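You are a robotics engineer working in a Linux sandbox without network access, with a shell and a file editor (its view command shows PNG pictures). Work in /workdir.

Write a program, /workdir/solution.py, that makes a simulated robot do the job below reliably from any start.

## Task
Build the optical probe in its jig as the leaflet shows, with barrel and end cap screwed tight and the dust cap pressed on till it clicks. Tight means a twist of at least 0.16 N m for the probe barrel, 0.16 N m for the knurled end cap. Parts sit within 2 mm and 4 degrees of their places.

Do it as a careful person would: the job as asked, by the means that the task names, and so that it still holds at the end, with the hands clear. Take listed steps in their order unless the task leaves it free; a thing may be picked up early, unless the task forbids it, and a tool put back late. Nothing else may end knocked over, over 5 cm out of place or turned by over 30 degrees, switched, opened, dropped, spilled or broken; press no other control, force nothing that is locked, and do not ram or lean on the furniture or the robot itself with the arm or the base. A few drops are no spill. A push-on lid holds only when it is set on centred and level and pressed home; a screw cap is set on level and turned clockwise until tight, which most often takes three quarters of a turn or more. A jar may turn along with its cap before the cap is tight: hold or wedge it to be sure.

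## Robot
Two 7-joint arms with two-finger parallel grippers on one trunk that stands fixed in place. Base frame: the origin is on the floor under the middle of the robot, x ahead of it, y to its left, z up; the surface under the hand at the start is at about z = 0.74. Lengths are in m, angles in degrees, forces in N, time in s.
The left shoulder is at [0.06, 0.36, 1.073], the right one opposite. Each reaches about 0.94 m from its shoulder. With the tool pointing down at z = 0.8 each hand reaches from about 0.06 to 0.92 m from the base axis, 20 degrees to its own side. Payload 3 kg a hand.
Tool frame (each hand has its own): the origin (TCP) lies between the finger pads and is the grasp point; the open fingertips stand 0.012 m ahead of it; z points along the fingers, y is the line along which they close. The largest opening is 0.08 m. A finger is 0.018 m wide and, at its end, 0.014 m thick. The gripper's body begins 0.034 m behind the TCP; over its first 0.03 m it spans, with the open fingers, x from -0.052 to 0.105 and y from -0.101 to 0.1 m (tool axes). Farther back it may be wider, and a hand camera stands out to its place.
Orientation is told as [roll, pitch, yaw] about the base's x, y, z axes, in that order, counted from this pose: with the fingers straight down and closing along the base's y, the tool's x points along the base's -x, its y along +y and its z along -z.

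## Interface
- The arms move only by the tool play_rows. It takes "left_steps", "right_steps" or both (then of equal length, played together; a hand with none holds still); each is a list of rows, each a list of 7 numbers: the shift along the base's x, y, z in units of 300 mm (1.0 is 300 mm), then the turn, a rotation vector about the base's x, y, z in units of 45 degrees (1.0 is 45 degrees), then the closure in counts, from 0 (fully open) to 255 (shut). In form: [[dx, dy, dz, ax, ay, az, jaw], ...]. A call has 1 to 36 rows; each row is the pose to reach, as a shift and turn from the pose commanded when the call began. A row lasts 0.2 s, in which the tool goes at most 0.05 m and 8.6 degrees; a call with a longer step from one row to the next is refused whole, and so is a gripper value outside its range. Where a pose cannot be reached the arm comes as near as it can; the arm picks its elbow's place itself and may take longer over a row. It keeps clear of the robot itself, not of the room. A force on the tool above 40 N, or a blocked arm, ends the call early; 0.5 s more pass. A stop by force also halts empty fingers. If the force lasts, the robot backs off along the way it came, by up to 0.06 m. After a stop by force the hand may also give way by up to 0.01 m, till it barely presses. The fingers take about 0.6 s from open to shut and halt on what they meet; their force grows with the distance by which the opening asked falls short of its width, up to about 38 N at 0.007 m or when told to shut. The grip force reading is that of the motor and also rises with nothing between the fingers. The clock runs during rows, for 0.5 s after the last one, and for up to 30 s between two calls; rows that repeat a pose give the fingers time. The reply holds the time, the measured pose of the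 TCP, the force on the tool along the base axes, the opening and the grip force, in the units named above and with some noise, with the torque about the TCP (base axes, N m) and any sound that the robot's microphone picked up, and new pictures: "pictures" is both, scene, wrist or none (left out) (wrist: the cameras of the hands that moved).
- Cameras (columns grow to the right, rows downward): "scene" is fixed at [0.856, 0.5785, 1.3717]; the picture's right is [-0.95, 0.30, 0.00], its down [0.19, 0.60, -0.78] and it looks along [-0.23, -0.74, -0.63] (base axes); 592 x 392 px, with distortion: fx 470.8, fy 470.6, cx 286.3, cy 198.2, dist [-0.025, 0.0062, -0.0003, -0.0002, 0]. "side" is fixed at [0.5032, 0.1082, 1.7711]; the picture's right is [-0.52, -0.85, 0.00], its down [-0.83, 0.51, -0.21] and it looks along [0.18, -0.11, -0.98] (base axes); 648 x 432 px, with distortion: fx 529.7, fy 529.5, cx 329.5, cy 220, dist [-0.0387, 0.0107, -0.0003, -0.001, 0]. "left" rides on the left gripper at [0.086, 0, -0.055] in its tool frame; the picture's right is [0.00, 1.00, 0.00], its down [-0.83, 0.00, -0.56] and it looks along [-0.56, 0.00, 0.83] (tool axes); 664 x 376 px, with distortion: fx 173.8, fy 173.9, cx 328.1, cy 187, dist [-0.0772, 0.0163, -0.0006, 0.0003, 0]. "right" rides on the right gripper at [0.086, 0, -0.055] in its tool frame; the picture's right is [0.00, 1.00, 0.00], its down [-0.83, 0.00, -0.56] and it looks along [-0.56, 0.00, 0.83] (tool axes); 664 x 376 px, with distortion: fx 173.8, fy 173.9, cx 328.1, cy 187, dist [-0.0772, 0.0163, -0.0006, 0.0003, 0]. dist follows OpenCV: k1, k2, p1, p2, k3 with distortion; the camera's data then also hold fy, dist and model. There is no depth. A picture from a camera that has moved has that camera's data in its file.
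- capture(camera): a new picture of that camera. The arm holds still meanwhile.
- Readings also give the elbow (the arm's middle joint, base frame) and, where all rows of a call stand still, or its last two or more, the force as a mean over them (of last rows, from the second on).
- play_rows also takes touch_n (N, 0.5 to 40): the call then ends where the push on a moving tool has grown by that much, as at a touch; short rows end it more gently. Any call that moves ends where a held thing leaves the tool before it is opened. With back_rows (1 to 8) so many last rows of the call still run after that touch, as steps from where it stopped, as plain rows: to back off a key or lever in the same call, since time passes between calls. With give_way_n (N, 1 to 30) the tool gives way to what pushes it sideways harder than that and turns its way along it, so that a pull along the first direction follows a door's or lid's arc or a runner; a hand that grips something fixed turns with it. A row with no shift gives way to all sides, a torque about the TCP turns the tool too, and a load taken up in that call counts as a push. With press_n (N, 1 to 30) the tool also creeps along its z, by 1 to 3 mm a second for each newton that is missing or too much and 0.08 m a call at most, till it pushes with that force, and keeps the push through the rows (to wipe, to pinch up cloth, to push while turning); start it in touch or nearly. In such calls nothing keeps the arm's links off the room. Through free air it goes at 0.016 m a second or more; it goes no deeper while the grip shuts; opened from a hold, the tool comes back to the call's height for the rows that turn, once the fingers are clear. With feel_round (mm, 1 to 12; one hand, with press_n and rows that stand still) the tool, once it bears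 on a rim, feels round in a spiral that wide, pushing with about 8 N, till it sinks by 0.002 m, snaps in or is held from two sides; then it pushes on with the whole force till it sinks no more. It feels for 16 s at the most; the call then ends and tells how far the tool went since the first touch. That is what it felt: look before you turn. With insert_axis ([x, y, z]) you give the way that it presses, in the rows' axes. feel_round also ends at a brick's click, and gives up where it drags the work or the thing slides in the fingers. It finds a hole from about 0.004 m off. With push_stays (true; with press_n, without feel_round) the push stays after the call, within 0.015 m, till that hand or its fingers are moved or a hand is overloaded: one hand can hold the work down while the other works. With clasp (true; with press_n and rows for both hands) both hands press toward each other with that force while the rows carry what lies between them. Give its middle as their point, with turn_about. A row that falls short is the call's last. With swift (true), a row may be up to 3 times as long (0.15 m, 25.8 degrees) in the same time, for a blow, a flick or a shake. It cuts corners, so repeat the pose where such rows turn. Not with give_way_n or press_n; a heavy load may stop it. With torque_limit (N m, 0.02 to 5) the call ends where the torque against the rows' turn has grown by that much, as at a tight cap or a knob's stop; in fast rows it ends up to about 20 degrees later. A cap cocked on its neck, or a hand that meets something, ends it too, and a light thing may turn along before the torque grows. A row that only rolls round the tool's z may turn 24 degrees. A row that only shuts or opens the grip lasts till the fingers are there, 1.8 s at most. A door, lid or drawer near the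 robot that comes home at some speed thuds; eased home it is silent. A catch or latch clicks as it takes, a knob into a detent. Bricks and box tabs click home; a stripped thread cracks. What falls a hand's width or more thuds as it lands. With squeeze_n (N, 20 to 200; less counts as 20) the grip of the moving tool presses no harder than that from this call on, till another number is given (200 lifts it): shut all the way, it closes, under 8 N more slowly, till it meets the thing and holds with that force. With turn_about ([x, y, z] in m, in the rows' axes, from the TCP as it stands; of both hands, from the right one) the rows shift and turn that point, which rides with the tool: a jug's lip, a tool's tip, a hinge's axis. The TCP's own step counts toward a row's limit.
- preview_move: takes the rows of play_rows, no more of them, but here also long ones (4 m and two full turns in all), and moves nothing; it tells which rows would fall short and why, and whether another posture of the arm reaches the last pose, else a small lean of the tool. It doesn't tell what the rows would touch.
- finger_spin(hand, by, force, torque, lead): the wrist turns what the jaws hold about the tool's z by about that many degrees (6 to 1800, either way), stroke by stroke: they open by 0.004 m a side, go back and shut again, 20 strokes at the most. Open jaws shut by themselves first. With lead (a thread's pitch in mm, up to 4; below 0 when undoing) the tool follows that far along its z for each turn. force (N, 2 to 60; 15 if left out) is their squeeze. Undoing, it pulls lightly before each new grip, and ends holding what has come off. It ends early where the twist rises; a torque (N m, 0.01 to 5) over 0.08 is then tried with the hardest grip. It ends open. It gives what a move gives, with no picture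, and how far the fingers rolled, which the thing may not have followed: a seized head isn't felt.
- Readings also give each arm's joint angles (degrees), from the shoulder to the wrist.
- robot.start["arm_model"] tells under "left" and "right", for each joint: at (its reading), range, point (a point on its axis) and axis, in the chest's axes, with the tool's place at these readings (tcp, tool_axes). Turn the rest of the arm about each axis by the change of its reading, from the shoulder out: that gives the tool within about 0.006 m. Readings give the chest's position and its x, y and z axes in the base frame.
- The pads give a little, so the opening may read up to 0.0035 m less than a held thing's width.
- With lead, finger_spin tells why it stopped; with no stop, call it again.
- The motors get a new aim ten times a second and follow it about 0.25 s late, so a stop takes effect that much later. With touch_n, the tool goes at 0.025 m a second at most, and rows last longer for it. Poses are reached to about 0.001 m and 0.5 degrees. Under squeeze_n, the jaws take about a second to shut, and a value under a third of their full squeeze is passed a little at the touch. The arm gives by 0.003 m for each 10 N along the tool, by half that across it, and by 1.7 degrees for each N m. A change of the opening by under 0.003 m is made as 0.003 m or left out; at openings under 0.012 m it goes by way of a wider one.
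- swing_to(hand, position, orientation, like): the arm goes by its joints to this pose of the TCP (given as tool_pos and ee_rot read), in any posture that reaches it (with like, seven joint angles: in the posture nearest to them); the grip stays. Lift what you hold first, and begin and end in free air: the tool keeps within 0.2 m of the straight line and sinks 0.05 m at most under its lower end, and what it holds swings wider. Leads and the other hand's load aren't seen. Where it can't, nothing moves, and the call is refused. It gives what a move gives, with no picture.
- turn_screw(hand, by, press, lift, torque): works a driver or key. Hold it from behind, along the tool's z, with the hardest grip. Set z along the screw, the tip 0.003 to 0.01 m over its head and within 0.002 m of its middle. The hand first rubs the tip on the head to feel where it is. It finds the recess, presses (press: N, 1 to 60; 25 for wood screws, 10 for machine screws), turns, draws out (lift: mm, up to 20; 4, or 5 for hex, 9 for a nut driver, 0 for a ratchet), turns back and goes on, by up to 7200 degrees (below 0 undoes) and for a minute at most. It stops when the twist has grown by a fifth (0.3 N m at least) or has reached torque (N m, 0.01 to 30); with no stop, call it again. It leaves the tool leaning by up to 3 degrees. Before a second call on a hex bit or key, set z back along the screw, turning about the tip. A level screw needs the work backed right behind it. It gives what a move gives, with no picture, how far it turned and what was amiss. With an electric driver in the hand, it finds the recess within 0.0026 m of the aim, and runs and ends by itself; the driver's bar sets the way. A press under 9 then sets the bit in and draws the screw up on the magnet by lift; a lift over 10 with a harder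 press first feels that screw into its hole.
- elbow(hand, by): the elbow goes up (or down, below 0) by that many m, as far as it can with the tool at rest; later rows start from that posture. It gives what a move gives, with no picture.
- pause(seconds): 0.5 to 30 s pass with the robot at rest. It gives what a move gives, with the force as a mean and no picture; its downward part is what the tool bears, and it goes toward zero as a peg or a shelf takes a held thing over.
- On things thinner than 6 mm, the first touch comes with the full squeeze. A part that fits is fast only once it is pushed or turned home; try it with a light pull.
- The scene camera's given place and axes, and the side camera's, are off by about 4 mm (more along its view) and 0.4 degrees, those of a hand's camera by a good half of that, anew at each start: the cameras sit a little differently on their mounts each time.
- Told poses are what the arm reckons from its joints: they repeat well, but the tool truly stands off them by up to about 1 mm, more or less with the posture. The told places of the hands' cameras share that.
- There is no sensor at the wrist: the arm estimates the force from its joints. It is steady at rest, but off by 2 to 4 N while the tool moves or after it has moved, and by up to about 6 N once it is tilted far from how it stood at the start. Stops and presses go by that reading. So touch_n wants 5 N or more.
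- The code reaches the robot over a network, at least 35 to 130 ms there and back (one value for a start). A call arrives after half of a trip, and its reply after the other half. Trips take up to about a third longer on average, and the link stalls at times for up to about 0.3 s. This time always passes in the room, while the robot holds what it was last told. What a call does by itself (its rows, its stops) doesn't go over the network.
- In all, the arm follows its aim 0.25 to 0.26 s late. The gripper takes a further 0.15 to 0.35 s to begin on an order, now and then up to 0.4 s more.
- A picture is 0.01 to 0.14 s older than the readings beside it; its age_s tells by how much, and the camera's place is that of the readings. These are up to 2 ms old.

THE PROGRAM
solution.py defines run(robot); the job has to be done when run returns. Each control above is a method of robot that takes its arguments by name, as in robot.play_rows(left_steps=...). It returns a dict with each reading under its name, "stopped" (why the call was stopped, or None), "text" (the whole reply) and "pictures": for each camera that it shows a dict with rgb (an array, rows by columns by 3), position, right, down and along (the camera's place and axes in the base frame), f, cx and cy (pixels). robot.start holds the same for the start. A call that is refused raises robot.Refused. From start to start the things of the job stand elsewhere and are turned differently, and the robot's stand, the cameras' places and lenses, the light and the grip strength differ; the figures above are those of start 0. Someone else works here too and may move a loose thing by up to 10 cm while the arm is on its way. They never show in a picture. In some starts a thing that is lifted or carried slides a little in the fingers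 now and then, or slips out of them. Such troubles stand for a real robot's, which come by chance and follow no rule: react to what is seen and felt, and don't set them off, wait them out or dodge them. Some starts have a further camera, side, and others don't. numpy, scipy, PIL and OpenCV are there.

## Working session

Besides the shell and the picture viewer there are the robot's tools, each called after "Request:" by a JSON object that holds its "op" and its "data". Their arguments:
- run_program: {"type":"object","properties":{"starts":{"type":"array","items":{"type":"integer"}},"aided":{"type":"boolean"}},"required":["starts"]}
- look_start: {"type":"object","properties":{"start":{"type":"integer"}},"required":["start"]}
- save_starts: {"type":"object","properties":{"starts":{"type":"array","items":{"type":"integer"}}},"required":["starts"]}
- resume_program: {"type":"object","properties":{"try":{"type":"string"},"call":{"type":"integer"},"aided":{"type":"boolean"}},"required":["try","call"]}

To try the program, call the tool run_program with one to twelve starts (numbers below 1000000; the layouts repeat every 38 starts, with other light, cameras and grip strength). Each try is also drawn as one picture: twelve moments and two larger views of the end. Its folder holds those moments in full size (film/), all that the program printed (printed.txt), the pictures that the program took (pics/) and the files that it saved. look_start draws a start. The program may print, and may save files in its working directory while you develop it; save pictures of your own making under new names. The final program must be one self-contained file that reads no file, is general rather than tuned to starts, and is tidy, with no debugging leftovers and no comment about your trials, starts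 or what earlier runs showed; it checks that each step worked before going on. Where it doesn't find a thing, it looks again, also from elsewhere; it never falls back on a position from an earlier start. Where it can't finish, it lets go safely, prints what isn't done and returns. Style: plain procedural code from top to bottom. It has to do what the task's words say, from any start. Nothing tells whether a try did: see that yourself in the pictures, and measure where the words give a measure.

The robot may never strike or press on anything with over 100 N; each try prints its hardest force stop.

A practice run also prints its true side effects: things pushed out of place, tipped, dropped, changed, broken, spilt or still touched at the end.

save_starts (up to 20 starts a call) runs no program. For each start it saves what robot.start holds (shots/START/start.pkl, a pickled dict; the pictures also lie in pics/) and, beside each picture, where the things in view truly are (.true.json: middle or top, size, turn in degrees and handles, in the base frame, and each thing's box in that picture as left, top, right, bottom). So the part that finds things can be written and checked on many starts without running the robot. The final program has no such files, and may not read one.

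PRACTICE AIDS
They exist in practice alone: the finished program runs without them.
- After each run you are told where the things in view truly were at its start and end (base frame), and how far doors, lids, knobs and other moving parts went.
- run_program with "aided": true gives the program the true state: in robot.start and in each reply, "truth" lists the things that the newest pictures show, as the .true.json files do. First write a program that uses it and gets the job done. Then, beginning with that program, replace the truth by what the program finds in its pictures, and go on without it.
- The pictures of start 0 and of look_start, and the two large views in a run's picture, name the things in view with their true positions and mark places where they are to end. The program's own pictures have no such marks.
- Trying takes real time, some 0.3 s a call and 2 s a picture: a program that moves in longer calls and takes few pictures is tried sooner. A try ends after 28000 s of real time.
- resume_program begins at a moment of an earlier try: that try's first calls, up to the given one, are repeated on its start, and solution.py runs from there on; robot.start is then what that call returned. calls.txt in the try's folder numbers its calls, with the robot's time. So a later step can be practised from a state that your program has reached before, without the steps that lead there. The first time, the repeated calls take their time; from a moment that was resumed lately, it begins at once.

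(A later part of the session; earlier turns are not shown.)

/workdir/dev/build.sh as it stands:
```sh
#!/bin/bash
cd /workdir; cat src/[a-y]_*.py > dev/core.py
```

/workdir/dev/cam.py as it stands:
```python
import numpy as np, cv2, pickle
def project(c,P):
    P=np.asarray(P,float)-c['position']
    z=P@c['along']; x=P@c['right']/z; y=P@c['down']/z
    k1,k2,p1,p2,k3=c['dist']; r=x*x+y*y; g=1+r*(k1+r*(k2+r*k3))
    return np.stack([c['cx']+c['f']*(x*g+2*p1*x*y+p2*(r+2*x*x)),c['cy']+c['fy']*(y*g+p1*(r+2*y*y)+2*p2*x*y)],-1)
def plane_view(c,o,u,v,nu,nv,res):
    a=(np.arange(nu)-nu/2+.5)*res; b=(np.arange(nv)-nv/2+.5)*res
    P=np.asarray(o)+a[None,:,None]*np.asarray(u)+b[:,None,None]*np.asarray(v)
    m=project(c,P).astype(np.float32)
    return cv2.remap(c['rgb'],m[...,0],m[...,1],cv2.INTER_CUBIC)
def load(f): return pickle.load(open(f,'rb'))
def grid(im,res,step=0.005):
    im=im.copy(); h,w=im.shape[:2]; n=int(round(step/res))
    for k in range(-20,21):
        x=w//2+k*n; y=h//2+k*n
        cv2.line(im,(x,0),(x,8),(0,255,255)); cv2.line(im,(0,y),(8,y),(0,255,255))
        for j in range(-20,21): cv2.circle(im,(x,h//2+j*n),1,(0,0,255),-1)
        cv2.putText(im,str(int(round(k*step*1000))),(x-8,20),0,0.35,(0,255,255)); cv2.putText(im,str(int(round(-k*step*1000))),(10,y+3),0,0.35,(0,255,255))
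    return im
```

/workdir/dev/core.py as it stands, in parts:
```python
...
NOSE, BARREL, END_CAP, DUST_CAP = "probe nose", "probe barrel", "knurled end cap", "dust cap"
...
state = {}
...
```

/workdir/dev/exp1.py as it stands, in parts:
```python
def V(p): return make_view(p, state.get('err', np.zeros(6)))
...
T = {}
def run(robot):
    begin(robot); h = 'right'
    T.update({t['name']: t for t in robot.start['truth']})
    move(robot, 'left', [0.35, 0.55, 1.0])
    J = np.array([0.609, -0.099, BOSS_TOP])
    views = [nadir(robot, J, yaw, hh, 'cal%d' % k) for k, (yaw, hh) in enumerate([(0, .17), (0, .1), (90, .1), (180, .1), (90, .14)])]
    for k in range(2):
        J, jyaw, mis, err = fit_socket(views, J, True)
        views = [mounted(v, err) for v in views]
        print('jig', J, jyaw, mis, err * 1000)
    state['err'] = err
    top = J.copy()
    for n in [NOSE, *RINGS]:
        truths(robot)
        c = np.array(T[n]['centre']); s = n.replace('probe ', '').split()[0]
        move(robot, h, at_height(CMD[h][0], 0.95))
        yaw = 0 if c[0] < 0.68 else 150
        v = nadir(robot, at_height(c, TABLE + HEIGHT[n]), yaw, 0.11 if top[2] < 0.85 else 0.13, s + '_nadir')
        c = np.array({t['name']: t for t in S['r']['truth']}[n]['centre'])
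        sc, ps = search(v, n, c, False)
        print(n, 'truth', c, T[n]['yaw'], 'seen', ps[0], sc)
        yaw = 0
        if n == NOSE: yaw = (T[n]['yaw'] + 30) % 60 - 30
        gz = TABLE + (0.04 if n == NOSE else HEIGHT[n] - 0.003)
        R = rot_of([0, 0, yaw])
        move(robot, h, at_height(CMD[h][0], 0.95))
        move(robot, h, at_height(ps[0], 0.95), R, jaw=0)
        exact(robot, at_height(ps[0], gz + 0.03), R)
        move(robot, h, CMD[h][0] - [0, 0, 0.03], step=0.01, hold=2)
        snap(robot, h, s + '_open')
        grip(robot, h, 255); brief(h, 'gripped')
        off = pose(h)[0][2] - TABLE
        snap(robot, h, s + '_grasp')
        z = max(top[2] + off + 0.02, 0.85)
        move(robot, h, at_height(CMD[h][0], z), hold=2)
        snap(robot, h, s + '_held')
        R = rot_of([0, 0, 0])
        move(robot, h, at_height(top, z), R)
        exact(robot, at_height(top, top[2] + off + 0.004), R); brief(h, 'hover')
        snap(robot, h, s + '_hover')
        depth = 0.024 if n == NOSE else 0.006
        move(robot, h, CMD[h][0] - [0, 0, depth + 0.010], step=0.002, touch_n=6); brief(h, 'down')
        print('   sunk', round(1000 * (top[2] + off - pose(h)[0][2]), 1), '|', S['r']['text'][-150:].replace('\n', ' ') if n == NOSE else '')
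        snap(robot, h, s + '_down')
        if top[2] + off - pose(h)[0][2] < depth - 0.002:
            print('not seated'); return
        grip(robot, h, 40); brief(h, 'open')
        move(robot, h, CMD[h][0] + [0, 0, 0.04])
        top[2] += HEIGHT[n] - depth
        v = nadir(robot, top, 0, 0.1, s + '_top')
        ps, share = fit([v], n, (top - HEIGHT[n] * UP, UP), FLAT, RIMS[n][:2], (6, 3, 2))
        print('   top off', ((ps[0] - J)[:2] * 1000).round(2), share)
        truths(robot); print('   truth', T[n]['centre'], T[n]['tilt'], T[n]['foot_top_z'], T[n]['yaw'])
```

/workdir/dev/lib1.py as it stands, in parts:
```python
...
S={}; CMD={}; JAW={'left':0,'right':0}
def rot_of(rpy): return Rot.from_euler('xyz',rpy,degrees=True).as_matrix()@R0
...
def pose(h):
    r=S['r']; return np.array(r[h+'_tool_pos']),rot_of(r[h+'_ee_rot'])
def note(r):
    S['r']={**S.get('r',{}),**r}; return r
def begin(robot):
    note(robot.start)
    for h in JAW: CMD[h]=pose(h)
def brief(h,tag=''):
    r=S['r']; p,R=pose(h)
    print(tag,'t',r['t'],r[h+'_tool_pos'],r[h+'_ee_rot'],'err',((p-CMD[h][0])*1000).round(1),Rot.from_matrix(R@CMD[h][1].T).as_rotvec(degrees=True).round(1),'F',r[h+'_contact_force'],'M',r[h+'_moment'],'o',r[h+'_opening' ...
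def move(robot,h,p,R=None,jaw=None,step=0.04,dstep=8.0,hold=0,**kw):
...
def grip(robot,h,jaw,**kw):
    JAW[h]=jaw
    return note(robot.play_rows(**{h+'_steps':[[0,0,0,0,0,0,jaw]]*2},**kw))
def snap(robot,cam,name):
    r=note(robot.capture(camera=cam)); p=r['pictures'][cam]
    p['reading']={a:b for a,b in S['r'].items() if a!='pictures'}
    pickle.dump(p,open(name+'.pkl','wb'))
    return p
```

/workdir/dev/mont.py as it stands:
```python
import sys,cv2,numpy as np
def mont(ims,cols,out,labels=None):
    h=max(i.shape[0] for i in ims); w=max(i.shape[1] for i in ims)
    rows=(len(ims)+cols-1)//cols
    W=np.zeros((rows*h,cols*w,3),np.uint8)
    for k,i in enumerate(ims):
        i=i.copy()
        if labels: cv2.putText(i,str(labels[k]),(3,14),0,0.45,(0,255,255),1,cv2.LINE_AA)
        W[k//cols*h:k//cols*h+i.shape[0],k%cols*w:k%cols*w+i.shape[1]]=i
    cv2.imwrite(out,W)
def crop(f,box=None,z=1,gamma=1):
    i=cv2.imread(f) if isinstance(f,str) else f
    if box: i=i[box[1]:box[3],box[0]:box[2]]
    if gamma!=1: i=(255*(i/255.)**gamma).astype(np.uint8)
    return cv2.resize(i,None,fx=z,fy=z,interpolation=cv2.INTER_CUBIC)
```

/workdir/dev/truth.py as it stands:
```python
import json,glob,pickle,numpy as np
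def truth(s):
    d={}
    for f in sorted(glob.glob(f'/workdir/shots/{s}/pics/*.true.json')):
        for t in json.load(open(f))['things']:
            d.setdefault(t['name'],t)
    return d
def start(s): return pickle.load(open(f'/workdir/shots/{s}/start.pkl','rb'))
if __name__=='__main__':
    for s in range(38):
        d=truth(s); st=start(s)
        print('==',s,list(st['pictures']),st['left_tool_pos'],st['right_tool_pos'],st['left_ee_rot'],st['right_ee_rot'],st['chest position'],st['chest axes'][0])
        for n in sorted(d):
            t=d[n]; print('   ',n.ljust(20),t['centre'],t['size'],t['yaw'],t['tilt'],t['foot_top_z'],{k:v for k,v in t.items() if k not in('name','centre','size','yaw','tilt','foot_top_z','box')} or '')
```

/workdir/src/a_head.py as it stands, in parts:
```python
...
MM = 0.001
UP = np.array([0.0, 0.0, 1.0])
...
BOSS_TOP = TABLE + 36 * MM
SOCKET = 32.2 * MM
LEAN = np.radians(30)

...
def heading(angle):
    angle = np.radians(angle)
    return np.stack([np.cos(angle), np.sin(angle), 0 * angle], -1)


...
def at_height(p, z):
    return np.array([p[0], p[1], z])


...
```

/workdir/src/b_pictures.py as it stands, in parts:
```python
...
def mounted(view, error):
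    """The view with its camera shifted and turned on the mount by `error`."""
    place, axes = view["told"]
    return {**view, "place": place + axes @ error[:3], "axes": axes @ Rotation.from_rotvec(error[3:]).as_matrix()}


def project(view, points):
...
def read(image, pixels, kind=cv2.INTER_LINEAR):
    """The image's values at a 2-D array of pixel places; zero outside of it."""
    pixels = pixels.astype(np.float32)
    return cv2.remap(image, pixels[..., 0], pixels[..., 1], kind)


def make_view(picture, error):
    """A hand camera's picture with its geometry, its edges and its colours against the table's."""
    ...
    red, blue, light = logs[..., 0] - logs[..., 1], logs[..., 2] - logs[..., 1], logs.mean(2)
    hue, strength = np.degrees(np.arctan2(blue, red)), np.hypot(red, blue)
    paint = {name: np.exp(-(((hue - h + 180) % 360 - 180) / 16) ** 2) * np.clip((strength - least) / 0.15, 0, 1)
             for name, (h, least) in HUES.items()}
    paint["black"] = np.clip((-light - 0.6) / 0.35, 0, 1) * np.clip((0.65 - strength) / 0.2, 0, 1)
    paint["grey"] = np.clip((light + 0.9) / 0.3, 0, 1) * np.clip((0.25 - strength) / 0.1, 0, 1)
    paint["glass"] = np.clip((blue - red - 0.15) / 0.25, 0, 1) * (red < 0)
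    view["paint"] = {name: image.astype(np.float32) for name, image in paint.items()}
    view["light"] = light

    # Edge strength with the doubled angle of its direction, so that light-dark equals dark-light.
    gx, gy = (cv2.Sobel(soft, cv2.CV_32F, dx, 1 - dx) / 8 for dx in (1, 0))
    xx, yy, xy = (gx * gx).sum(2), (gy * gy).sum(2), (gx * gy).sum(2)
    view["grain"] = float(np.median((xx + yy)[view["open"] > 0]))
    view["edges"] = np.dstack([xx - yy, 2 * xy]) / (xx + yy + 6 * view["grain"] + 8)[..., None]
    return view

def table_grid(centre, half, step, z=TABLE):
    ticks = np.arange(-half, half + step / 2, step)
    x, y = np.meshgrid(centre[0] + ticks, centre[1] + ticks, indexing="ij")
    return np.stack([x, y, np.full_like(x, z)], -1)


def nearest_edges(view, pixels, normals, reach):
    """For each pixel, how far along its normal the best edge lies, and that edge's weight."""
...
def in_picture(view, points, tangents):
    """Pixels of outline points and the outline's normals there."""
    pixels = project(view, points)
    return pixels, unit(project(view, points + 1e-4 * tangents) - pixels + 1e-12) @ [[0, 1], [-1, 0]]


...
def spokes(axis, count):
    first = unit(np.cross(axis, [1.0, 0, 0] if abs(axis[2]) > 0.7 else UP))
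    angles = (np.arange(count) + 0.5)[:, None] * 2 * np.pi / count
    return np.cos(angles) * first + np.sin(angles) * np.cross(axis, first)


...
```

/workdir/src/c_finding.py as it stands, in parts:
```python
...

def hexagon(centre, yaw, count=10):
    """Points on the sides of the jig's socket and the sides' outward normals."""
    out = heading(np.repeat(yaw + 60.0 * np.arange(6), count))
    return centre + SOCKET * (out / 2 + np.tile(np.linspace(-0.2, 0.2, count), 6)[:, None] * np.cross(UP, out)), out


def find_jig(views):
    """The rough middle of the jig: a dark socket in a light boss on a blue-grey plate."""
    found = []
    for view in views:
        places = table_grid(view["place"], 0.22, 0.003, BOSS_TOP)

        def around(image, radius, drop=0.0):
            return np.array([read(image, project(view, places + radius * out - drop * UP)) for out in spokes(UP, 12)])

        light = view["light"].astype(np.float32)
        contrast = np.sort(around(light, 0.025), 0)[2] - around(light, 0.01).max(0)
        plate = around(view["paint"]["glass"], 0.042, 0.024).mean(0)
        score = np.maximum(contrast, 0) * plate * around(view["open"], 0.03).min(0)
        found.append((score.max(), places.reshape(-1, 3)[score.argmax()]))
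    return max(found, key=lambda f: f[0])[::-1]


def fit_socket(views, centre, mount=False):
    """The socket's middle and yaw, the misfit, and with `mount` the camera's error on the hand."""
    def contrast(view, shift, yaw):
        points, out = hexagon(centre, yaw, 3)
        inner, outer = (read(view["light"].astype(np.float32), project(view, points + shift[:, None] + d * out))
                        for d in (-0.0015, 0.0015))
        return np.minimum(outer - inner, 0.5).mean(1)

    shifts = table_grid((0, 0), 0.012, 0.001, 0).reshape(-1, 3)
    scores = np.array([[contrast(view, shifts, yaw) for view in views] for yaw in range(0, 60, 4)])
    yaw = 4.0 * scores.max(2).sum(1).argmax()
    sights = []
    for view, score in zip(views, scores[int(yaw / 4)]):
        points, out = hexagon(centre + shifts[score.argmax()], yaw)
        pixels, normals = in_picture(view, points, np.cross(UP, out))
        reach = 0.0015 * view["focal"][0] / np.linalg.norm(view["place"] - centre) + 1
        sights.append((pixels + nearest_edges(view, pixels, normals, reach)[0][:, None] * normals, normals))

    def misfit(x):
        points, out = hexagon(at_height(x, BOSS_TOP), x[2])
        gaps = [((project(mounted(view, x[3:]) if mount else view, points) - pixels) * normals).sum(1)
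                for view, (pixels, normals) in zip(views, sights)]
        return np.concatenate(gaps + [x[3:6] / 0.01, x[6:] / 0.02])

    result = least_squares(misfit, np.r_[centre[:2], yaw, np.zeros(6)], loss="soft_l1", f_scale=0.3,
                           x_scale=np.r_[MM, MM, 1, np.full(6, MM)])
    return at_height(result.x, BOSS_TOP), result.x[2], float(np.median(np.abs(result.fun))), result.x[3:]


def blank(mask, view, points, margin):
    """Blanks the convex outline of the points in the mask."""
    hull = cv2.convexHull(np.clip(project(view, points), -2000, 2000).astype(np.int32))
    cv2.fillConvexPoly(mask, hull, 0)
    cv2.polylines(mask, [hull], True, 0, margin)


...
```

View /workdir/view/a.png

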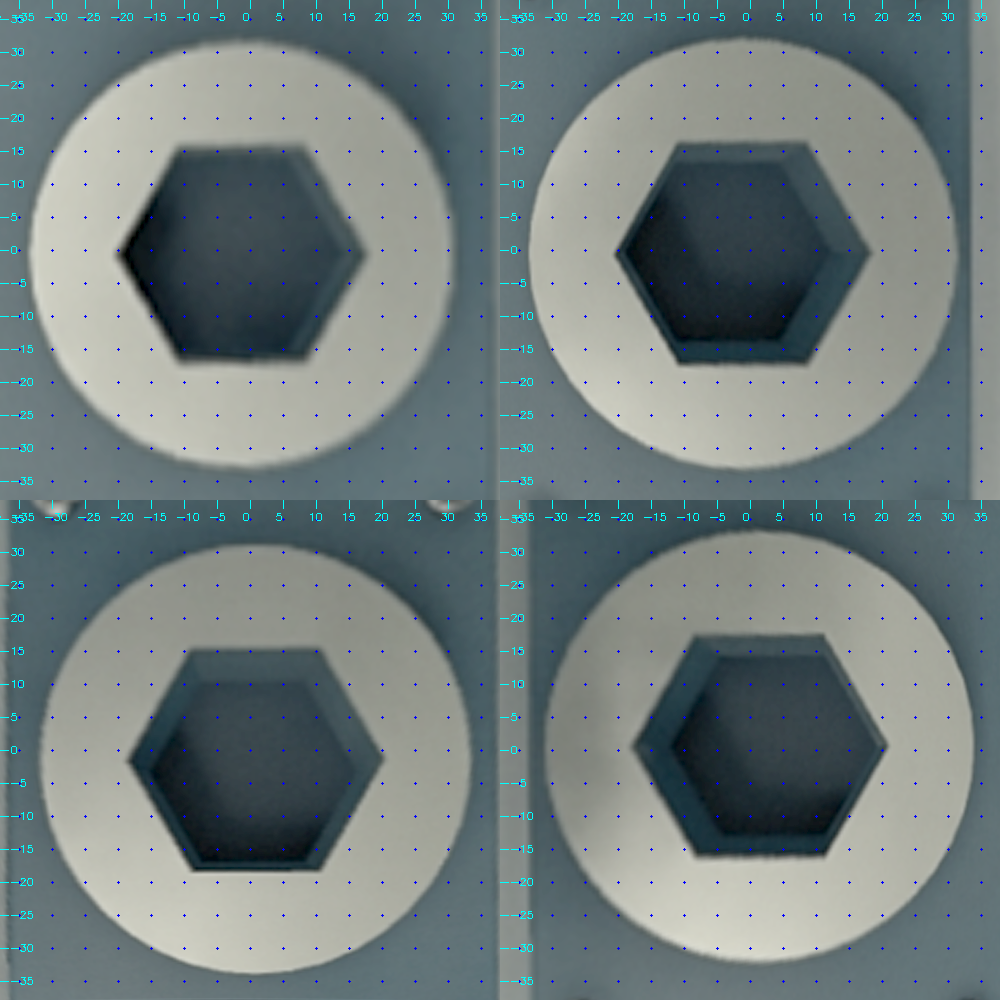

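```bash
cd /workdir && python3 - <<'EOF'
import re
s=open('src/c_finding.py').read()
a=s.index('def hexagon'); b=s.index('def find_jig')
s=s[:a]+'''def boss_edges(centre, yaw, widen=0.0):
    """Points on the sides of the jig's socket and on the rim round it, with normals into the light face."""
    out, round_ = heading(np.repeat(yaw + 60.0 * np.arange(6), 8)), spokes(UP, 48)
    sides = SOCKET * (out / 2 + np.tile(np.linspace(-0.2, 0.2, 8), 6)[:, None] * np.cross(UP, out))
    return centre + np.vstack([sides + widen * out, BOSS * round_]), np.vstack([out, -round_])


'''+s[b:]
a=s.index('def fit_socket'); b=s.index('def blank')
s=s[:a]+'''def fit_socket(views, centre):
    """The socket's middle and yaw, the camera's error on the hand, and the misfit in pixels."""
    def contrast(view, shifts, yaw):
        points, out = boss_edges(centre, yaw)
        dark, light = (read(view["light"], project(view, points + shifts[:, None] + d * out)) for d in (-MM, MM))
        return np.clip(light - dark, -0.3, 0.3).mean(1)

    def misfit(x):
        points, _ = boss_edges(at_height(x, BOSS_TOP), x[2], x[3])
        gaps = [weight * (((project(mounted(view, x[5:]), points) - pixels) * normals).sum(1) + x[4])
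                for view, (pixels, normals, weight) in zip(views, sights)]
        return np.concatenate(gaps + [x[3:4] / 0.001, x[5:8] / 0.01, x[8:] / 0.02])

    shifts = table_grid((0, 0), 0.014, 0.001, 0).reshape(-1, 3)
    scores = np.array([[contrast(view, shifts, yaw) for view in views] for yaw in range(0, 60, 5)])
    turn = scores.max(2).sum(1).argmax()
    x = np.r_[centre[:2], 5.0 * turn, np.zeros(8)]
    guesses = [(view, boss_edges(centre + shifts[score.argmax()], x[2])) for view, score in zip(views, scores[turn])]
    for reach in (5, 2, 1.5):
        sights = []
        for view, (points, out) in guesses:
            pixels, normals = in_picture(view, points, np.cross(UP, out))
            shift, weight = nearest_edges(view, pixels, normals, reach)
            sights.append((pixels + shift[:, None] * normals, normals, weight * read(view["open"], pixels[None])[0]))
        result = least_squares(misfit, x, loss="cauchy", f_scale=reach / 8, x_scale=np.r_[MM, MM, 1, MM, 1, [MM] * 6])
        x = result.x
        guesses = [(mounted(view, x[5:]), boss_edges(at_height(x, BOSS_TOP), x[2], x[3])) for view in views]
    print(x[3:5])
    return at_height(x, BOSS_TOP), x[2], x[5:], float(np.percentile(np.abs(result.fun), 75))


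'''+s[b:]
open('src/c_finding.py','w').write(s)
s=open('src/a_head.py').read()
s=s.replace("SOCKET = 32.2 * MM\n","BOSS = 31.5 * MM\nSOCKET = 32.2 * MM\n")
open('src/a_head.py','w').write(s)
s=open('src/b_pictures.py').read()
s=s.replace('view["light"] = light','view["light"] = light.astype(np.float32)')
open('src/b_pictures.py','w').write(s)
EOF
dev/build.sh; cat > dev/t6.py <<'EOF'
import sys,glob,time; sys.path.insert(0,'dev')
from core import *
from cam import load
np.set_printoptions(suppress=True,precision=3,linewidth=150)
for fs,J in [(sorted(glob.glob('runs/009_start16/cal?.pkl')),(0.609,-0.099)),(sorted(glob.glob('runs/006_start2/cal*.pkl')),(0.659,-0.103)),(sorted(glob.glob('runs/007_start40/cal*c.pkl')),(0.659,-0.103))]:
    t=time.time(); V=[make_view(load(f),np.zeros(6)) for f in fs]
    J,yaw,err,mis=fit_socket(V,at_height(J,BOSS_TOP))
    print(len(V),J*1000,yaw,err*1000,mis,time.time()-t)
EOF
python3 dev/t6.py
```

```text
[0.    0.169]
5 [ 611.423 -100.72   776.   ] 30.24882296050724 [ 0.272  0.054  2.646 -0.052  2.533  1.017] 0.24270499183674316 2.9233109951019287
[0.    0.351]
12 [ 661.292 -102.231  776.   ] 30.014544881460573 [-0.017 -0.093 -0.217 -2.587  2.54   1.6  ] 0.5283926317952103 10.46160340309143
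[0.    0.078]
11 [660.012 -98.443 776.   ] 30.09156288539847 [ 0.534  2.498  0.04  -2.949  1.212 -3.546] 0.35742136319549933 4.654299736022949
```

```bash
cd /workdir && python3 - <<'EOF'
s=open('dev/exp1.py').read()
a=s.index("    views = [nadir"); b=s.index("    state['err']")
s=s[:a]+'''    views = []
    for k, (yaw, back, hh) in enumerate([(0, 0.074, .1), (0, 0.0, .11), (75, 0.074, .1), (150, 0.074, .1), (150, 0.0, .11)]):
        R = rot_of([0, 0, yaw])
        move(robot, h, J + [0, 0, hh] + R @ np.array([-back, 0, 0.055]), R, hold=3)
        views.append(V(snap(robot, h, 'cal%d' % k)))
    J, jyaw, err, mis = fit_socket(views, J)
    print('jig', J, jyaw, mis, err * 1000)
'''+s[b:]
s=s.replace("""        print(n, 'truth', c, T[n]['yaw'], 'seen', ps[0], sc)""","""        T.update({t['name']: t for t in S['r']['truth']})
        print(n, 'truth', c, T[n]['yaw'], 'seen', ps[0], sc)""")
s=s.replace("yaw = (T[n]['yaw'] + 30) % 60 - 30","yaw = (T[n]['yaw']) % 60 - 30")
s=s.replace("        snap(robot, h, s + '_hover')\n","        snap(robot, h, s + '_hover')\n        if S['r']['right_opening'] < 0.01:\n            print('lost'); return\n")
open('dev/exp1.py','w').write(s)
EOF
cat dev/core.py dev/lib1.py dev/exp1.py > solution.py
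```

```text
(no output)
```

Request:
{"op": "run_program", "data": {"starts": [54], "aided": true}}

```text
start 54: the program ran to its end; ended at 48 s after 35 calls; force stops 0; side effects: op nose is still touched; picture: runs/010_start54/film.png
truly, at the start (base frame, m): probe nose middle [0.498, 0.112, 0.764], turned 93.0 degrees; blue lens cell middle [0.688, 0.104, 0.751], turned 5.0 degrees; spacer tube middle [0.747, 0.001, 0.753], turned 103.0 degrees; red aperture stop middle [0.724, -0.196, 0.749], turned 80.0 degrees; green lens cell middle [0.62, -0.214, 0.75], turned -11.0 degrees; black baffle ring middle [0.647, -0.362, 0.749], turned 9.0 degrees; purple filter cell middle [0.58, 0.031, 0.749], turned 13.0 degrees; pressure ring middle [0.482, -0.466, 0.749], turned 71.0 degrees; probe barrel middle [0.477, 0.214, 0.765], turned -11.0 degrees; knurled end cap middle [0.721, -0.305, 0.757], turned -13.0 degrees; dust cap middle [0.747, -0.106, 0.75], turned 16.0 degrees; probe leaflet middle [0.901, -0.158, 0.873], turned -88.0 degrees
truly, at the end (base frame, m): probe nose middle [0.61, -0.101, 0.797], turned 89.0 degrees; blue lens cell middle [0.688, 0.104, 0.751], turned 5.0 degrees; spacer tube middle [0.747, 0.001, 0.753], turned 103.0 degrees; red aperture stop middle [0.724, -0.196, 0.749], turned 80.0 degrees; green lens cell middle [0.62, -0.214, 0.75], turned -11.0 degrees; black baffle ring middle [0.647, -0.362, 0.749], turned 9.0 degrees; purple filter cell middle [0.58, 0.031, 0.749], turned 13.0 degrees; pressure ring middle [0.482, -0.466, 0.749], turned 71.0 degrees; probe barrel middle [0.477, 0.214, 0.765], turned -11.0 degrees; knurled end cap middle [0.721, -0.305, 0.757], turned -13.0 degrees; dust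 cap middle [0.747, -0.106, 0.75], turned 16.0 degrees; probe leaflet middle [0.901, -0.158, 0.873], turned -88.0 degrees
[8.50730452e-05 3.23125704e-01]
jig [ 0.61079466 -0.09984609  0.776     ] 30.16948511727808 0.229736461147711 [ 1.46104187  0.2315868  -1.81120466  3.52583539 -1.71309672 -7.54365492]
probe nose truth [0.498 0.112 0.764] 93.0 seen [0.49825857 0.1122536  0.74      ] 0.612269214123311
gripped t 36.9 [0.4986, 0.112, 0.7805] [0.3, 0.4, 3.4] err [ 0.3 -0.2  0.2] [0.3 0.1 0.1] F [-0.1, -0.9, 2.0] M [-0.02, 0.08, -0.08] o 0.0486 37.0 
hover t 46.2 [0.6107, -0.1005, 0.8205] [-0.3, 0.0, -0.2] err [ 0.3 -0.1 -0.2] [ 0.   0.1 -0.3] F [0.8, 0.3, -0.9] M [-0.15, 0.14, 0.0] o 0.0486 37.8 
down t 48.1 [0.6111, -0.1006, 0.8134] [-0.3, 0.0, -0.2] err [0. 0. 0.] [0. 0. 0.] F [0.4, 0.1, -0.7] M [-0.13, 0.02, -0.04] o 0.0486 38.1 stopped in row 6 (right hand): the force on the tool changed by as much as was asked; the commanded 
   sunk 3.1 | row 6 (right hand): the force on the tool changed by as much as was asked; the commanded pose now lies on the row's line, as far along as the tool got
not seated
```

```bash
cd /workdir && tail -8 runs/010_start54/calls.txt; python3 -c "
import sys; sys.path.insert(0,'dev')
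from mont import *; from cam import *
ims=[];L=[]
for f in ['nose_grasp','nose_held','nose_hover','nose_down']:
    p=load('runs/010_start54/%s.pkl'%f); ims.append(crop(p['rgb'][...,::-1].copy(),(268,160,388,270),5)); L.append(f)
print(p['reading']['text'])
mont(ims,2,'view/a.png',L)
"
```

```text
28 40.6 s play_rows
29 42.0 s play_rows
30 43.4 s play_rows
31 44.8 s play_rows
32 46.2 s play_rows
33 46.4 s capture
34 48.1 s play_rows
35 48.2 s capture
taken
```

View /workdir/view/a.png

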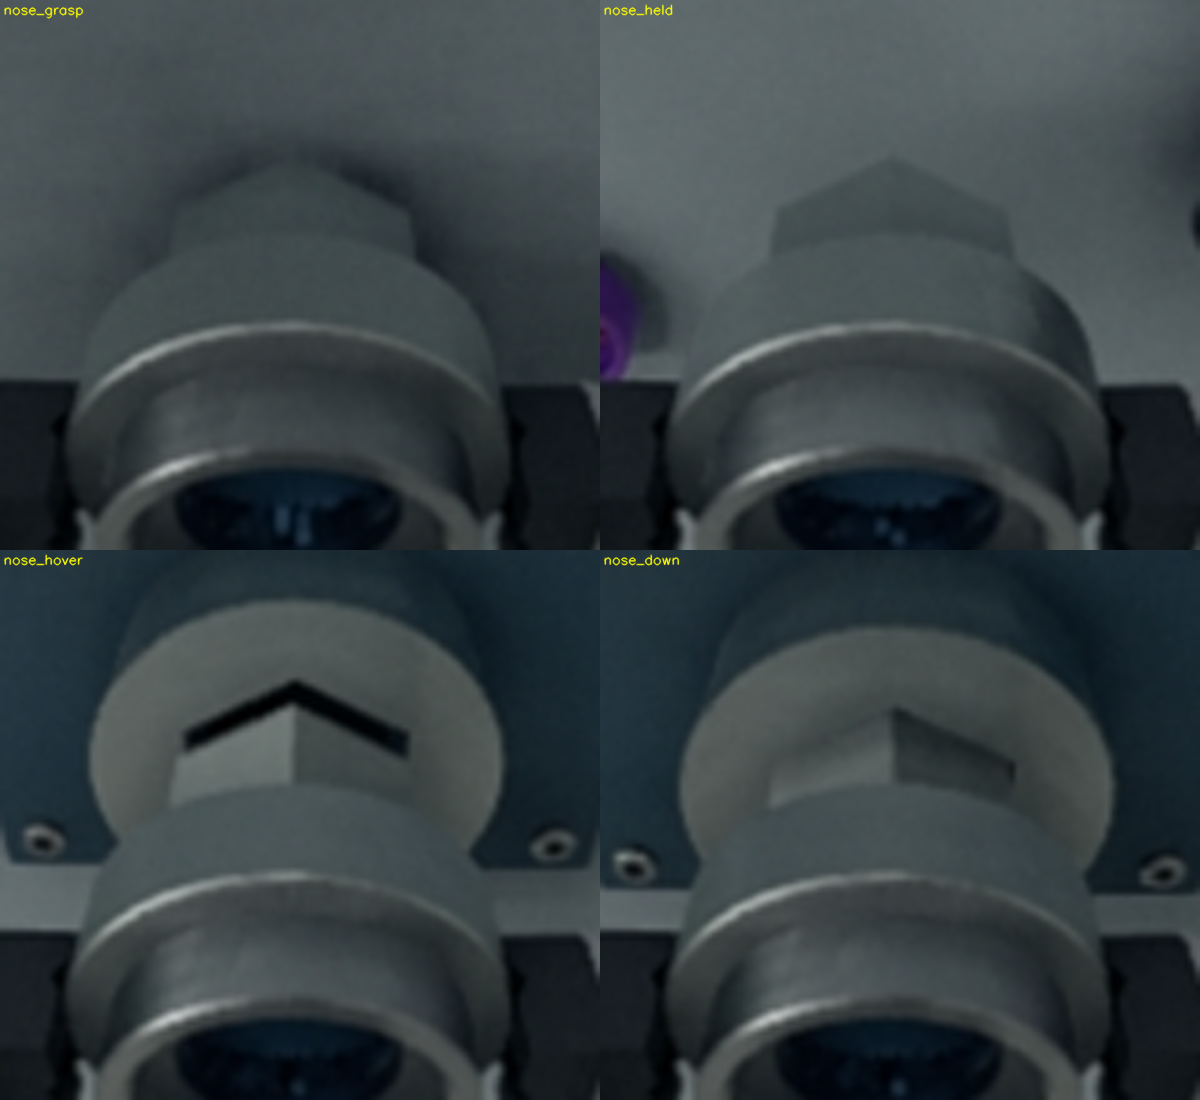

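```bash
cd /workdir && cat > dev/exp2.py <<'EOF'

def run(robot):
    begin(robot); h = 'right'; JAW[h] = 255
    brief(h, 'start')
    r = note(robot.play_rows(right_steps=[[0, 0, 0, 0, 0, 0, 255]] * 3, press_n=12, feel_round=3))
    brief(h, 'feel'); print(r['text'][:600])
    snap(robot, h, 'a')
    r = note(robot.play_rows(right_steps=[[0, 0, 0, 0, 0, 0, 255]] * 10, press_n=12))
    brief(h, 'press'); print(r['text'][:300])
    r = note(robot.pause(seconds=1)); brief(h, 'pause')
    r = note(robot.capture(camera='scene')); print([t for t in r['truth'] if 'nose' in t['name']])
EOF
cat dev/core.py dev/lib1.py dev/exp2.py > solution.py
```

```text
(no output)
```

Request:
{"op": "resume_program", "data": {"try": "runs/010_start54", "call": 33, "aided": true}}

```text
start 54: the program ran to its end; ended at 54 s after 5 calls; force stops 0; side effects: op nose is still touched; picture: runs/011_start54/film.png
truly, at the start (base frame, m): probe nose middle [0.498, 0.112, 0.764], turned 93.0 degrees; blue lens cell middle [0.688, 0.104, 0.751], turned 5.0 degrees; spacer tube middle [0.747, 0.001, 0.753], turned 103.0 degrees; red aperture stop middle [0.724, -0.196, 0.749], turned 80.0 degrees; green lens cell middle [0.62, -0.214, 0.75], turned -11.0 degrees; black baffle ring middle [0.647, -0.362, 0.749], turned 9.0 degrees; purple filter cell middle [0.58, 0.031, 0.749], turned 13.0 degrees; pressure ring middle [0.482, -0.466, 0.749], turned 71.0 degrees; probe barrel middle [0.477, 0.214, 0.765], turned -11.0 degrees; knurled end cap middle [0.721, -0.305, 0.757], turned -13.0 degrees; dust cap middle [0.747, -0.106, 0.75], turned 16.0 degrees; probe leaflet middle [0.901, -0.158, 0.873], turned -88.0 degrees
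truly, at the end (base frame, m): probe nose middle [0.61, -0.1, 0.776], turned 90.0 degrees; blue lens cell middle [0.688, 0.104, 0.751], turned 5.0 degrees; spacer tube middle [0.747, 0.001, 0.753], turned 103.0 degrees; red aperture stop middle [0.724, -0.196, 0.749], turned 80.0 degrees; green lens cell middle [0.62, -0.214, 0.75], turned -11.0 degrees; black baffle ring middle [0.647, -0.362, 0.749], turned 9.0 degrees; purple filter cell middle [0.58, 0.031, 0.749], turned 13.0 degrees; pressure ring middle [0.482, -0.466, 0.749], turned 71.0 degrees; probe barrel middle [0.477, 0.214, 0.765], turned -11.0 degrees; knurled end cap middle [0.721, -0.305, 0.757], turned -13.0 degrees; dust cap middle [0.747, -0.106, 0.75], turned 16.0 degrees; probe leaflet middle [0.901, -0.158, 0.873], turned -88.0 degrees
start t 46.4 [0.6107, -0.1004, 0.8205] [-0.3, 0.0, -0.2] err [0. 0. 0.] [0. 0. 0.] F [0.8, 0.3, -1.0] M [-0.16, 0.14, 0.0] o 0.0486 37.5 
feel t 49.8 [0.6107, -0.1008, 0.7926] [0.4, 0.0, 0.4] err [  0.   -0.4 -27.9] [0.7 0.  0.6] F [0.2, 1.0, 1.3] M [-0.32, 0.09, 0.09] o 0.0486 37.8 stopped in row 3 (right hand): it sank and bears again, or is held from two sides; the commanded pos
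t: 49.8
left_tool_pos: [0.3495, 0.5496, 1.0]
left_ee_rot: [0.0, 0.2, -0.1]
left_contact_force: [-1.1, -0.1, -1.5]
left_mean force: [-1.27, 0.68, -1.82]
left_moment: [-0.14, -0.11, -0.01]
left_opening: 0.0799
left_gripper_force: 0.0
left_joint angles: [-12.8, -32.7, -21.4, 159.7, -14.6, 52.2, -22.1]
left_elbow: [-0.0501, 0.366, 1.3799]
right_tool_pos: [0.6107, -0.1008, 0.7926]
right_ee_rot: [0.4, 0.0, 0.4]
right_contact_force: [0.2, 1.0, 1.3]
right_mean force: [-0.29, 0.49, 4.14]
right_moment: [-0.32, 0.09, 0.09]
right_opening: 0.0486
right_gripper_force: 37.8
right_joint angles: [15.3, 35.7, 9
press t 52.5 [0.611, -0.1006, 0.7926] [0.3, -0.1, 0.5] err [  0.3  -0.2 -27.9] [ 0.6 -0.1  0.7] F [-3.4, -0.4, 11.7] M [-0.41, 0.19, 0.08] o 0.0486 37.7 
t: 52.5
left_tool_pos: [0.3492, 0.5496, 1.0001]
left_ee_rot: [0.0, 0.1, -0.1]
left_contact_force: [-1.1, 0.1, -1.5]
left_mean force: [-1.11, 0.09, -1.4]
left_moment: [-0.14, -0.12, -0.02]
left_opening: 0.0799
left_gripper_force: 0.0
left_joint angles: [-12.8, -32.7, -21.4, 159.7, -14.6, 52.2, -22.1]
pause t 54.1 [0.611, -0.1005, 0.7926] [0.3, -0.1, 0.5] err [  0.3  -0.1 -27.9] [ 0.6 -0.1  0.7] F [-3.1, 0.2, 11.1] M [-0.39, 0.15, 0.11] o 0.0486 37.7 
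[{'name': 'probe nose', 'centre': [0.61, -0.1, 0.776], 'size': [0.05, 0.05, 0.049], 'yaw': 90.0, 'tilt': 0, 'foot_top_z': [0.752, 0.801]}]
```

```bash
cd /workdir && python3 - <<'EOF'
s=open('dev/exp1.py').read()
s=s.replace("move(robot, h, CMD[h][0] - [0, 0, depth + 0.010], step=0.002, touch_n=6); brief(h, 'down')",
"r = note(robot.play_rows(right_steps=[[0, 0, 0, 0, 0, 0, 255]] * 3, press_n=10, feel_round=3)); CMD[h] = pose(h); brief(h, 'down')")
s=s.replace("S['r']['text'][-150:].replace('\\n', ' ') if n == NOSE else ''","r['stopped'][20:]")
s=s.replace("brief(h, 'hover')","pass").replace("; brief(h, 'gripped')","").replace("; brief(h, 'open')","")
s=s.replace("print(n, 'truth', c, T[n]['yaw'], 'seen', ps[0], sc)","print(n)")
open('dev/exp1.py','w').write(s)
EOF
cat dev/core.py dev/lib1.py dev/exp1.py > solution.py
```

```text
(no output)
```

Request:
{"op": "run_program", "data": {"starts": [54], "aided": true}}

```text
start 54: the program crashed; ended at 156 s after 92 calls; force stops 0; side effects: op spacer is still touched; picture: runs/012_start54/film.png
truly, at the start (base frame, m): probe nose middle [0.498, 0.112, 0.764], turned 93.0 degrees; blue lens cell middle [0.688, 0.104, 0.751], turned 5.0 degrees; spacer tube middle [0.747, 0.001, 0.753], turned 103.0 degrees; red aperture stop middle [0.724, -0.196, 0.749], turned 80.0 degrees; green lens cell middle [0.62, -0.214, 0.75], turned -11.0 degrees; black baffle ring middle [0.647, -0.362, 0.749], turned 9.0 degrees; purple filter cell middle [0.58, 0.031, 0.749], turned 13.0 degrees; pressure ring middle [0.482, -0.466, 0.749], turned 71.0 degrees; probe barrel middle [0.477, 0.214, 0.765], turned -11.0 degrees; knurled end cap middle [0.721, -0.305, 0.757], turned -13.0 degrees; dust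 cap middle [0.747, -0.106, 0.75], turned 16.0 degrees; probe leaflet middle [0.901, -0.158, 0.873], turned -88.0 degrees
truly, at the end (base frame, m): probe nose middle [0.61, -0.1, 0.777], turned 91.0 degrees; blue lens cell middle [0.61, -0.101, 0.806], turned 14.0 degrees; spacer tube middle [0.61, -0.102, 0.824], turned 105.0 degrees; red aperture stop middle [0.724, -0.196, 0.749], turned 80.0 degrees; green lens cell middle [0.62, -0.214, 0.75], turned -11.0 degrees; black baffle ring middle [0.647, -0.362, 0.749], turned 9.0 degrees; purple filter cell middle [0.58, 0.031, 0.749], turned 13.0 degrees; pressure ring middle [0.482, -0.466, 0.749], turned 71.0 degrees; probe barrel middle [0.477, 0.214, 0.765], turned -11.0 degrees; knurled end cap middle [0.721, -0.305, 0.757], turned -13.0 degrees; dust cap middle [0.747, -0.106, 0.75], turned 16.0 degrees; probe leaflet middle [0.901, -0.158, 0.873], turned -88.0 degrees
[-3.33091895e-05  4.34261723e-01]
jig [ 0.61077687 -0.09978689  0.776     ] 30.0778653265527 0.2727728052771741 [ 1.20286261  0.02949076 -1.57523534  2.3904829   0.23100734 -4.53366205]
probe nose
down t 55.5 [0.6102, -0.1003, 0.7915] [0.3, -0.5, 0.2] err [0. 0. 0.] [0. 0. 0.] F [0.7, 0.8, 0.8] M [-0.18, 0.1, -0.07] o 0.049 37.9 stopped in row 3 (right hand): it sank and bears again, or is held from two sides; the commanded pos
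   sunk 23.8 | ght hand): it sank and bears again, or is held from two sides; the commanded pose is now the measured one
   top off [-0.2  -0.07] 0.7799652218818665
   truth [0.61, -0.1, 0.776] 0 [0.752, 0.801] 90.0
blue lens cell
down t 102.3 [0.6112, -0.1021, 0.8142] [1.1, -0.2, 0.4] err [0. 0. 0.] [0. 0. 0.] F [0.8, 2.4, 1.4] M [-0.12, 0.16, -0.25] o 0.0389 37.9 stopped in row 3 (right hand): it sank and bears again, or is held from two sides; the commanded pos
   sunk 5.9 | ght hand): it sank and bears again, or is held from two sides; the commanded pose is now the measured one
   top off [ 0.27 -0.05] 0.8023020029067993
   truth [0.61, -0.1, 0.806] 0 [0.795, 0.817] 7.0
spacer tube
down t 155.8 [0.6104, -0.1025, 0.834] [0.5, -1.0, 0.8] err [0. 0. 0.] [0. 0. 0.] F [4.8, 2.6, 7.9] M [-0.02, 0.22, -0.17] o 0.0382 38.0 
Traceback (most recent call last):
  File "solution.py", line 556, in run
    print('   sunk', round(1000 * (top[2] + off - pose(h)[0][2]), 1), '|', r['stopped'][20:])
                                                                           ~~~~~~~~~~~~^^^^^
TypeError: 'NoneType' object is not subscriptable
```

```bash
cd /workdir && python3 - <<'EOF'
s=open('dev/exp1.py').read()
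s=s.replace("[[0, 0, 0, 0, 0, 0, 255]] * 3, press_n=10, feel_round=3)); CMD[h] = pose(h); brief(h, 'down')","[[0, 0, 0, 0, 0, 0, 255]] * (16 if n == NOSE else 10), press_n=10)); CMD[h] = pose(h); brief(h, 'down')")
s=s.replace("r['stopped'][20:]","r['stopped']")
s=s.replace("        grip(robot, h, 40)\n","        grip(robot, h, 40); brief(h, 'opened')\n")
open('dev/exp1.py','w').write(s)
EOF
cat dev/core.py dev/lib1.py dev/exp1.py > solution.py
```

```text
(no output)
```

Request:
{"op": "run_program", "data": {"starts": [54], "aided": true}}

```text
start 54: the program ran to its end; ended at 47 s after 33 calls; force stops 0; side effects: none; picture: runs/013_start54/film.png
truly, at the start (base frame, m): probe nose middle [0.498, 0.112, 0.764], turned 93.0 degrees; blue lens cell middle [0.688, 0.104, 0.751], turned 5.0 degrees; spacer tube middle [0.747, 0.001, 0.753], turned 103.0 degrees; red aperture stop middle [0.724, -0.196, 0.749], turned 80.0 degrees; green lens cell middle [0.62, -0.214, 0.75], turned -11.0 degrees; black baffle ring middle [0.647, -0.362, 0.749], turned 9.0 degrees; purple filter cell middle [0.58, 0.031, 0.749], turned 13.0 degrees; pressure ring middle [0.482, -0.466, 0.749], turned 71.0 degrees; probe barrel middle [0.477, 0.214, 0.765], turned -11.0 degrees; knurled end cap middle [0.721, -0.305, 0.757], turned -13.0 degrees; dust cap middle [0.747, -0.106, 0.75], turned 16.0 degrees; probe leaflet middle [0.901, -0.158, 0.873], turned -88.0 degrees
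truly, at the end (base frame, m): probe nose middle [0.437, 0.122, 0.764], turned 95.0 degrees; blue lens cell middle [0.688, 0.104, 0.751], turned 5.0 degrees; spacer tube middle [0.747, 0.001, 0.753], turned 103.0 degrees; red aperture stop middle [0.724, -0.196, 0.749], turned 80.0 degrees; green lens cell middle [0.62, -0.214, 0.75], turned -11.0 degrees; black baffle ring middle [0.647, -0.362, 0.749], turned 9.0 degrees; purple filter cell middle [0.58, 0.031, 0.749], turned 13.0 degrees; pressure ring middle [0.482, -0.466, 0.749], turned 71.0 degrees; probe barrel middle [0.477, 0.214, 0.765], turned -11.0 degrees; knurled end cap middle [0.721, -0.305, 0.757], turned -13.0 degrees; dust cap middle [0.747, -0.106, 0.75], turned 16.0 degrees; probe leaflet middle [0.901, -0.158, 0.873], turned -88.0 degrees
[1.20897309e-04 2.89160480e-01]
jig [ 0.61086986 -0.09982241  0.776     ] 30.106221649433515 0.22874946791811585 [ 1.1233612   0.20123703 -1.90252705  2.00554969  0.56309998 -5.41367403]
probe nose
lost
```

```bash
cd /workdir && cat runs/013_start54/calls.txt | tail -22 | tr '\n' ';'; python3 -c "
import sys; sys.path.insert(0,'dev')
from mont import *; from cam import *
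ims=[];L=[]
for f in ['nose_nadir','nose_open','nose_grasp','nose_held']:
    p=load('runs/013_start54/%s.pkl'%f); ims.append(crop(p['rgb'][...,::-1].copy(),(100,0,560,320),1)); L.append(f+' %.1f'%p['reading']['t'])
    print([t['centre'] for t in p['reading']['truth'] if 'nose' in t['name']])
mont(ims,2,'view/a.png',L)
"
```

```text
12 18.6 s capture;13 19.8 s play_rows;14 24.8 s play_rows;15 24.9 s capture;16 26.5 s play_rows;17 27.5 s play_rows;18 29.5 s play_rows;19 30.9 s play_rows;20 32.3 s play_rows;21 33.7 s play_rows;22 35.5 s play_rows;23 35.6 s capture;24 37.5 s play_rows;25 37.6 s capture;26 39.0 s play_rows;27 39.1 s capture;28 41.1 s play_rows;29 42.5 s play_rows;30 43.9 s play_rows;31 45.3 s play_rows;32 46.7 s play_rows;33 46.8 s capture;[[0.498, 0.112, 0.764]]
[[0.437, 0.122, 0.764]]
[[0.437, 0.122, 0.764]]
[[0.437, 0.122, 0.764]]
```

View /workdir/view/a.png

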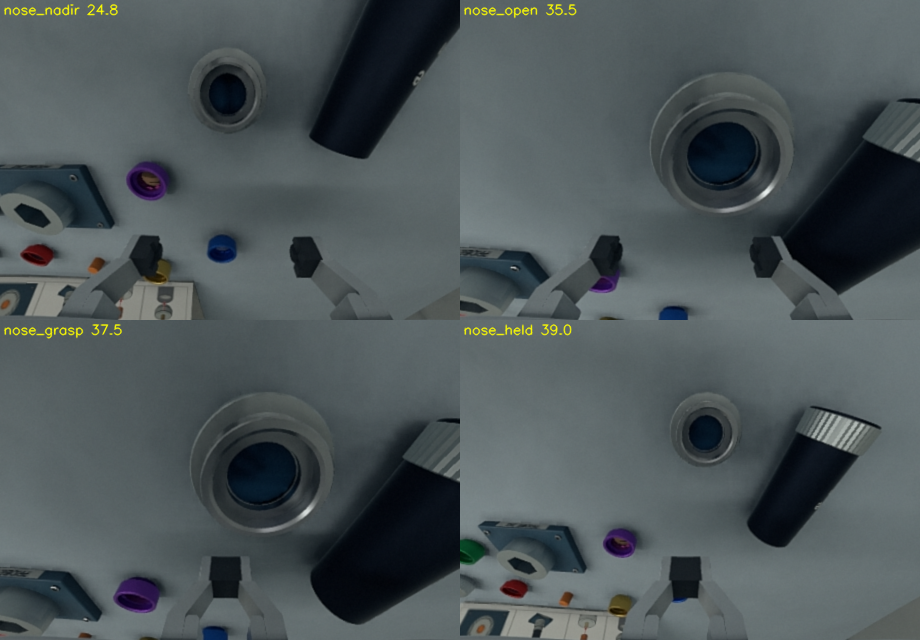

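```bash
cd /workdir && python3 -c "
import sys; sys.path.insert(0,'dev')
from truth import *
s=start(2); print(s.keys()); m=s['arm_model']['right']
print(m)
for k in range(38):
    s=start(k); print(k,s['left_tool_pos'],s['right_tool_pos'],s['left_ee_rot'],s['right_ee_rot'],s['chest position'],s['chest axes'][0]) if k%6==0 else 0
"; python3 -c "
import sys; sys.path.insert(0,'/workdir/dev')
from mont import *; from cam import *
ims=[]
for f in ['fingers0','fingers128','knurled_held','dust_held']:
    p=load('/workdir/runs/004_start2/%s.pkl'%f); ims.append(crop(p['rgb'][...,::-1].copy(),(180,180,480,340),2))
mont(ims,2,'/workdir/view/a.png')
"
```

```text
dict_keys(['stopped', 'text', 't', 'left_tool_pos', 'left_ee_rot', 'left_contact_force', 'left_moment', 'left_opening', 'left_gripper_force', 'left_joint angles', 'left_elbow', 'right_tool_pos', 'right_ee_rot', 'right_contact_force', 'right_moment', 'right_opening', 'right_gripper_force', 'right_joint angles', 'right_elbow', 'chest position', 'chest axes', 'pictures', 'arm_model'])
{'at': [7.32, 8.54, 4.79, 117.52, -0.79, 54.08, 12.5], 'range': [[-164.0, 164.0], [-99.0, 99.0], [-164.0, 164.0], [6.0, 174.0], [-164.0, 164.0], [-33.0, 179.0], [-209.0, 119.0]], 'point': [[0.06, -0.36, 0.0], [0.06, -0.36, 0.0], [0.1065, -0.354, 0.3125], [0.1863, -0.3368, 0.3003], [0.5371, -0.2599, 0.1412], [0.5371, -0.2599, 0.1412], [0.6227, -0.2407, 0.034]], 'axis': [[0.0, 0.0, 1.0], [-0.1275, 0.9918, 0.0], [0.1473, 0.0189, 0.9889], [-0.2089, 0.9779, 0.0124], [0.7894, 0.1761, -0.5881], [-0.2168, 0.9762, 0.0013], [-0.0021, 0.0008, -1.0]], 'slides': [False, False, False, False, False, False, False], 'tcp': [0.6225, -0.2406, -0.066], 'tool_axes': [[-1.0, -0.0004, 0.0021], [-0.0004, 1.0, 0.0008], [-0.0021, 0.0008, -1.0]]}
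0 [0.5499, 0.1743, 1.0781] [0.6103, -0.2761, 1.0092] [0.0, 0.0, 0.0] [0.0, 0.0, -0.1] [-0.0001, 0.0001, 1.0731] [1.0, 0.0, 0.0]
6 [0.5026, 0.2227, 0.9907] [0.593, -0.2866, 1.0226] [0.0, 0.0, 0.0] [0.0, 0.0, 0.0] [0.0, 0.0001, 1.0732] [1.0, 0.0, 0.0]
12 [0.4662, 0.2167, 1.0734] [0.5864, -0.2787, 1.0565] [-0.1, 0.0, 0.1] [0.0, 0.0, 0.0] [0.0001, 0.0, 1.0728] [1.0, -0.0002, 0.0]
18 [0.5979, 0.2826, 1.0049] [0.5095, -0.2247, 1.0475] [0.0, 0.0, 0.0] [0.0, -0.1, 0.0] [-0.0001, -0.0002, 1.0731] [1.0, -0.0002, 0.0]
24 [0.537, 0.3063, 1.0481] [0.499, -0.2119, 1.0945] [-0.1, -0.1, 0.2] [0.0, 0.0, 0.0] [-0.0001, -0.0002, 1.073] [1.0, -0.0002, 0.0]
30 [0.6602, 0.1801, 1.0894] [0.3455, -0.6677, 1.0099] [0.0, 0.0, 0.0] [0.0, 0.0, 0.0] [0.0, 0.0002, 1.0729] [1.0, -0.0002, 0.0]
36 [0.5941, 0.2553, 1.0012] [0.5468, -0.2898, 1.0545] [0.0, 0.0, 0.0] [0.0, 0.0, 0.0] [0.0001, 0.0001, 1.073] [1.0, 0.0, 0.0]
```

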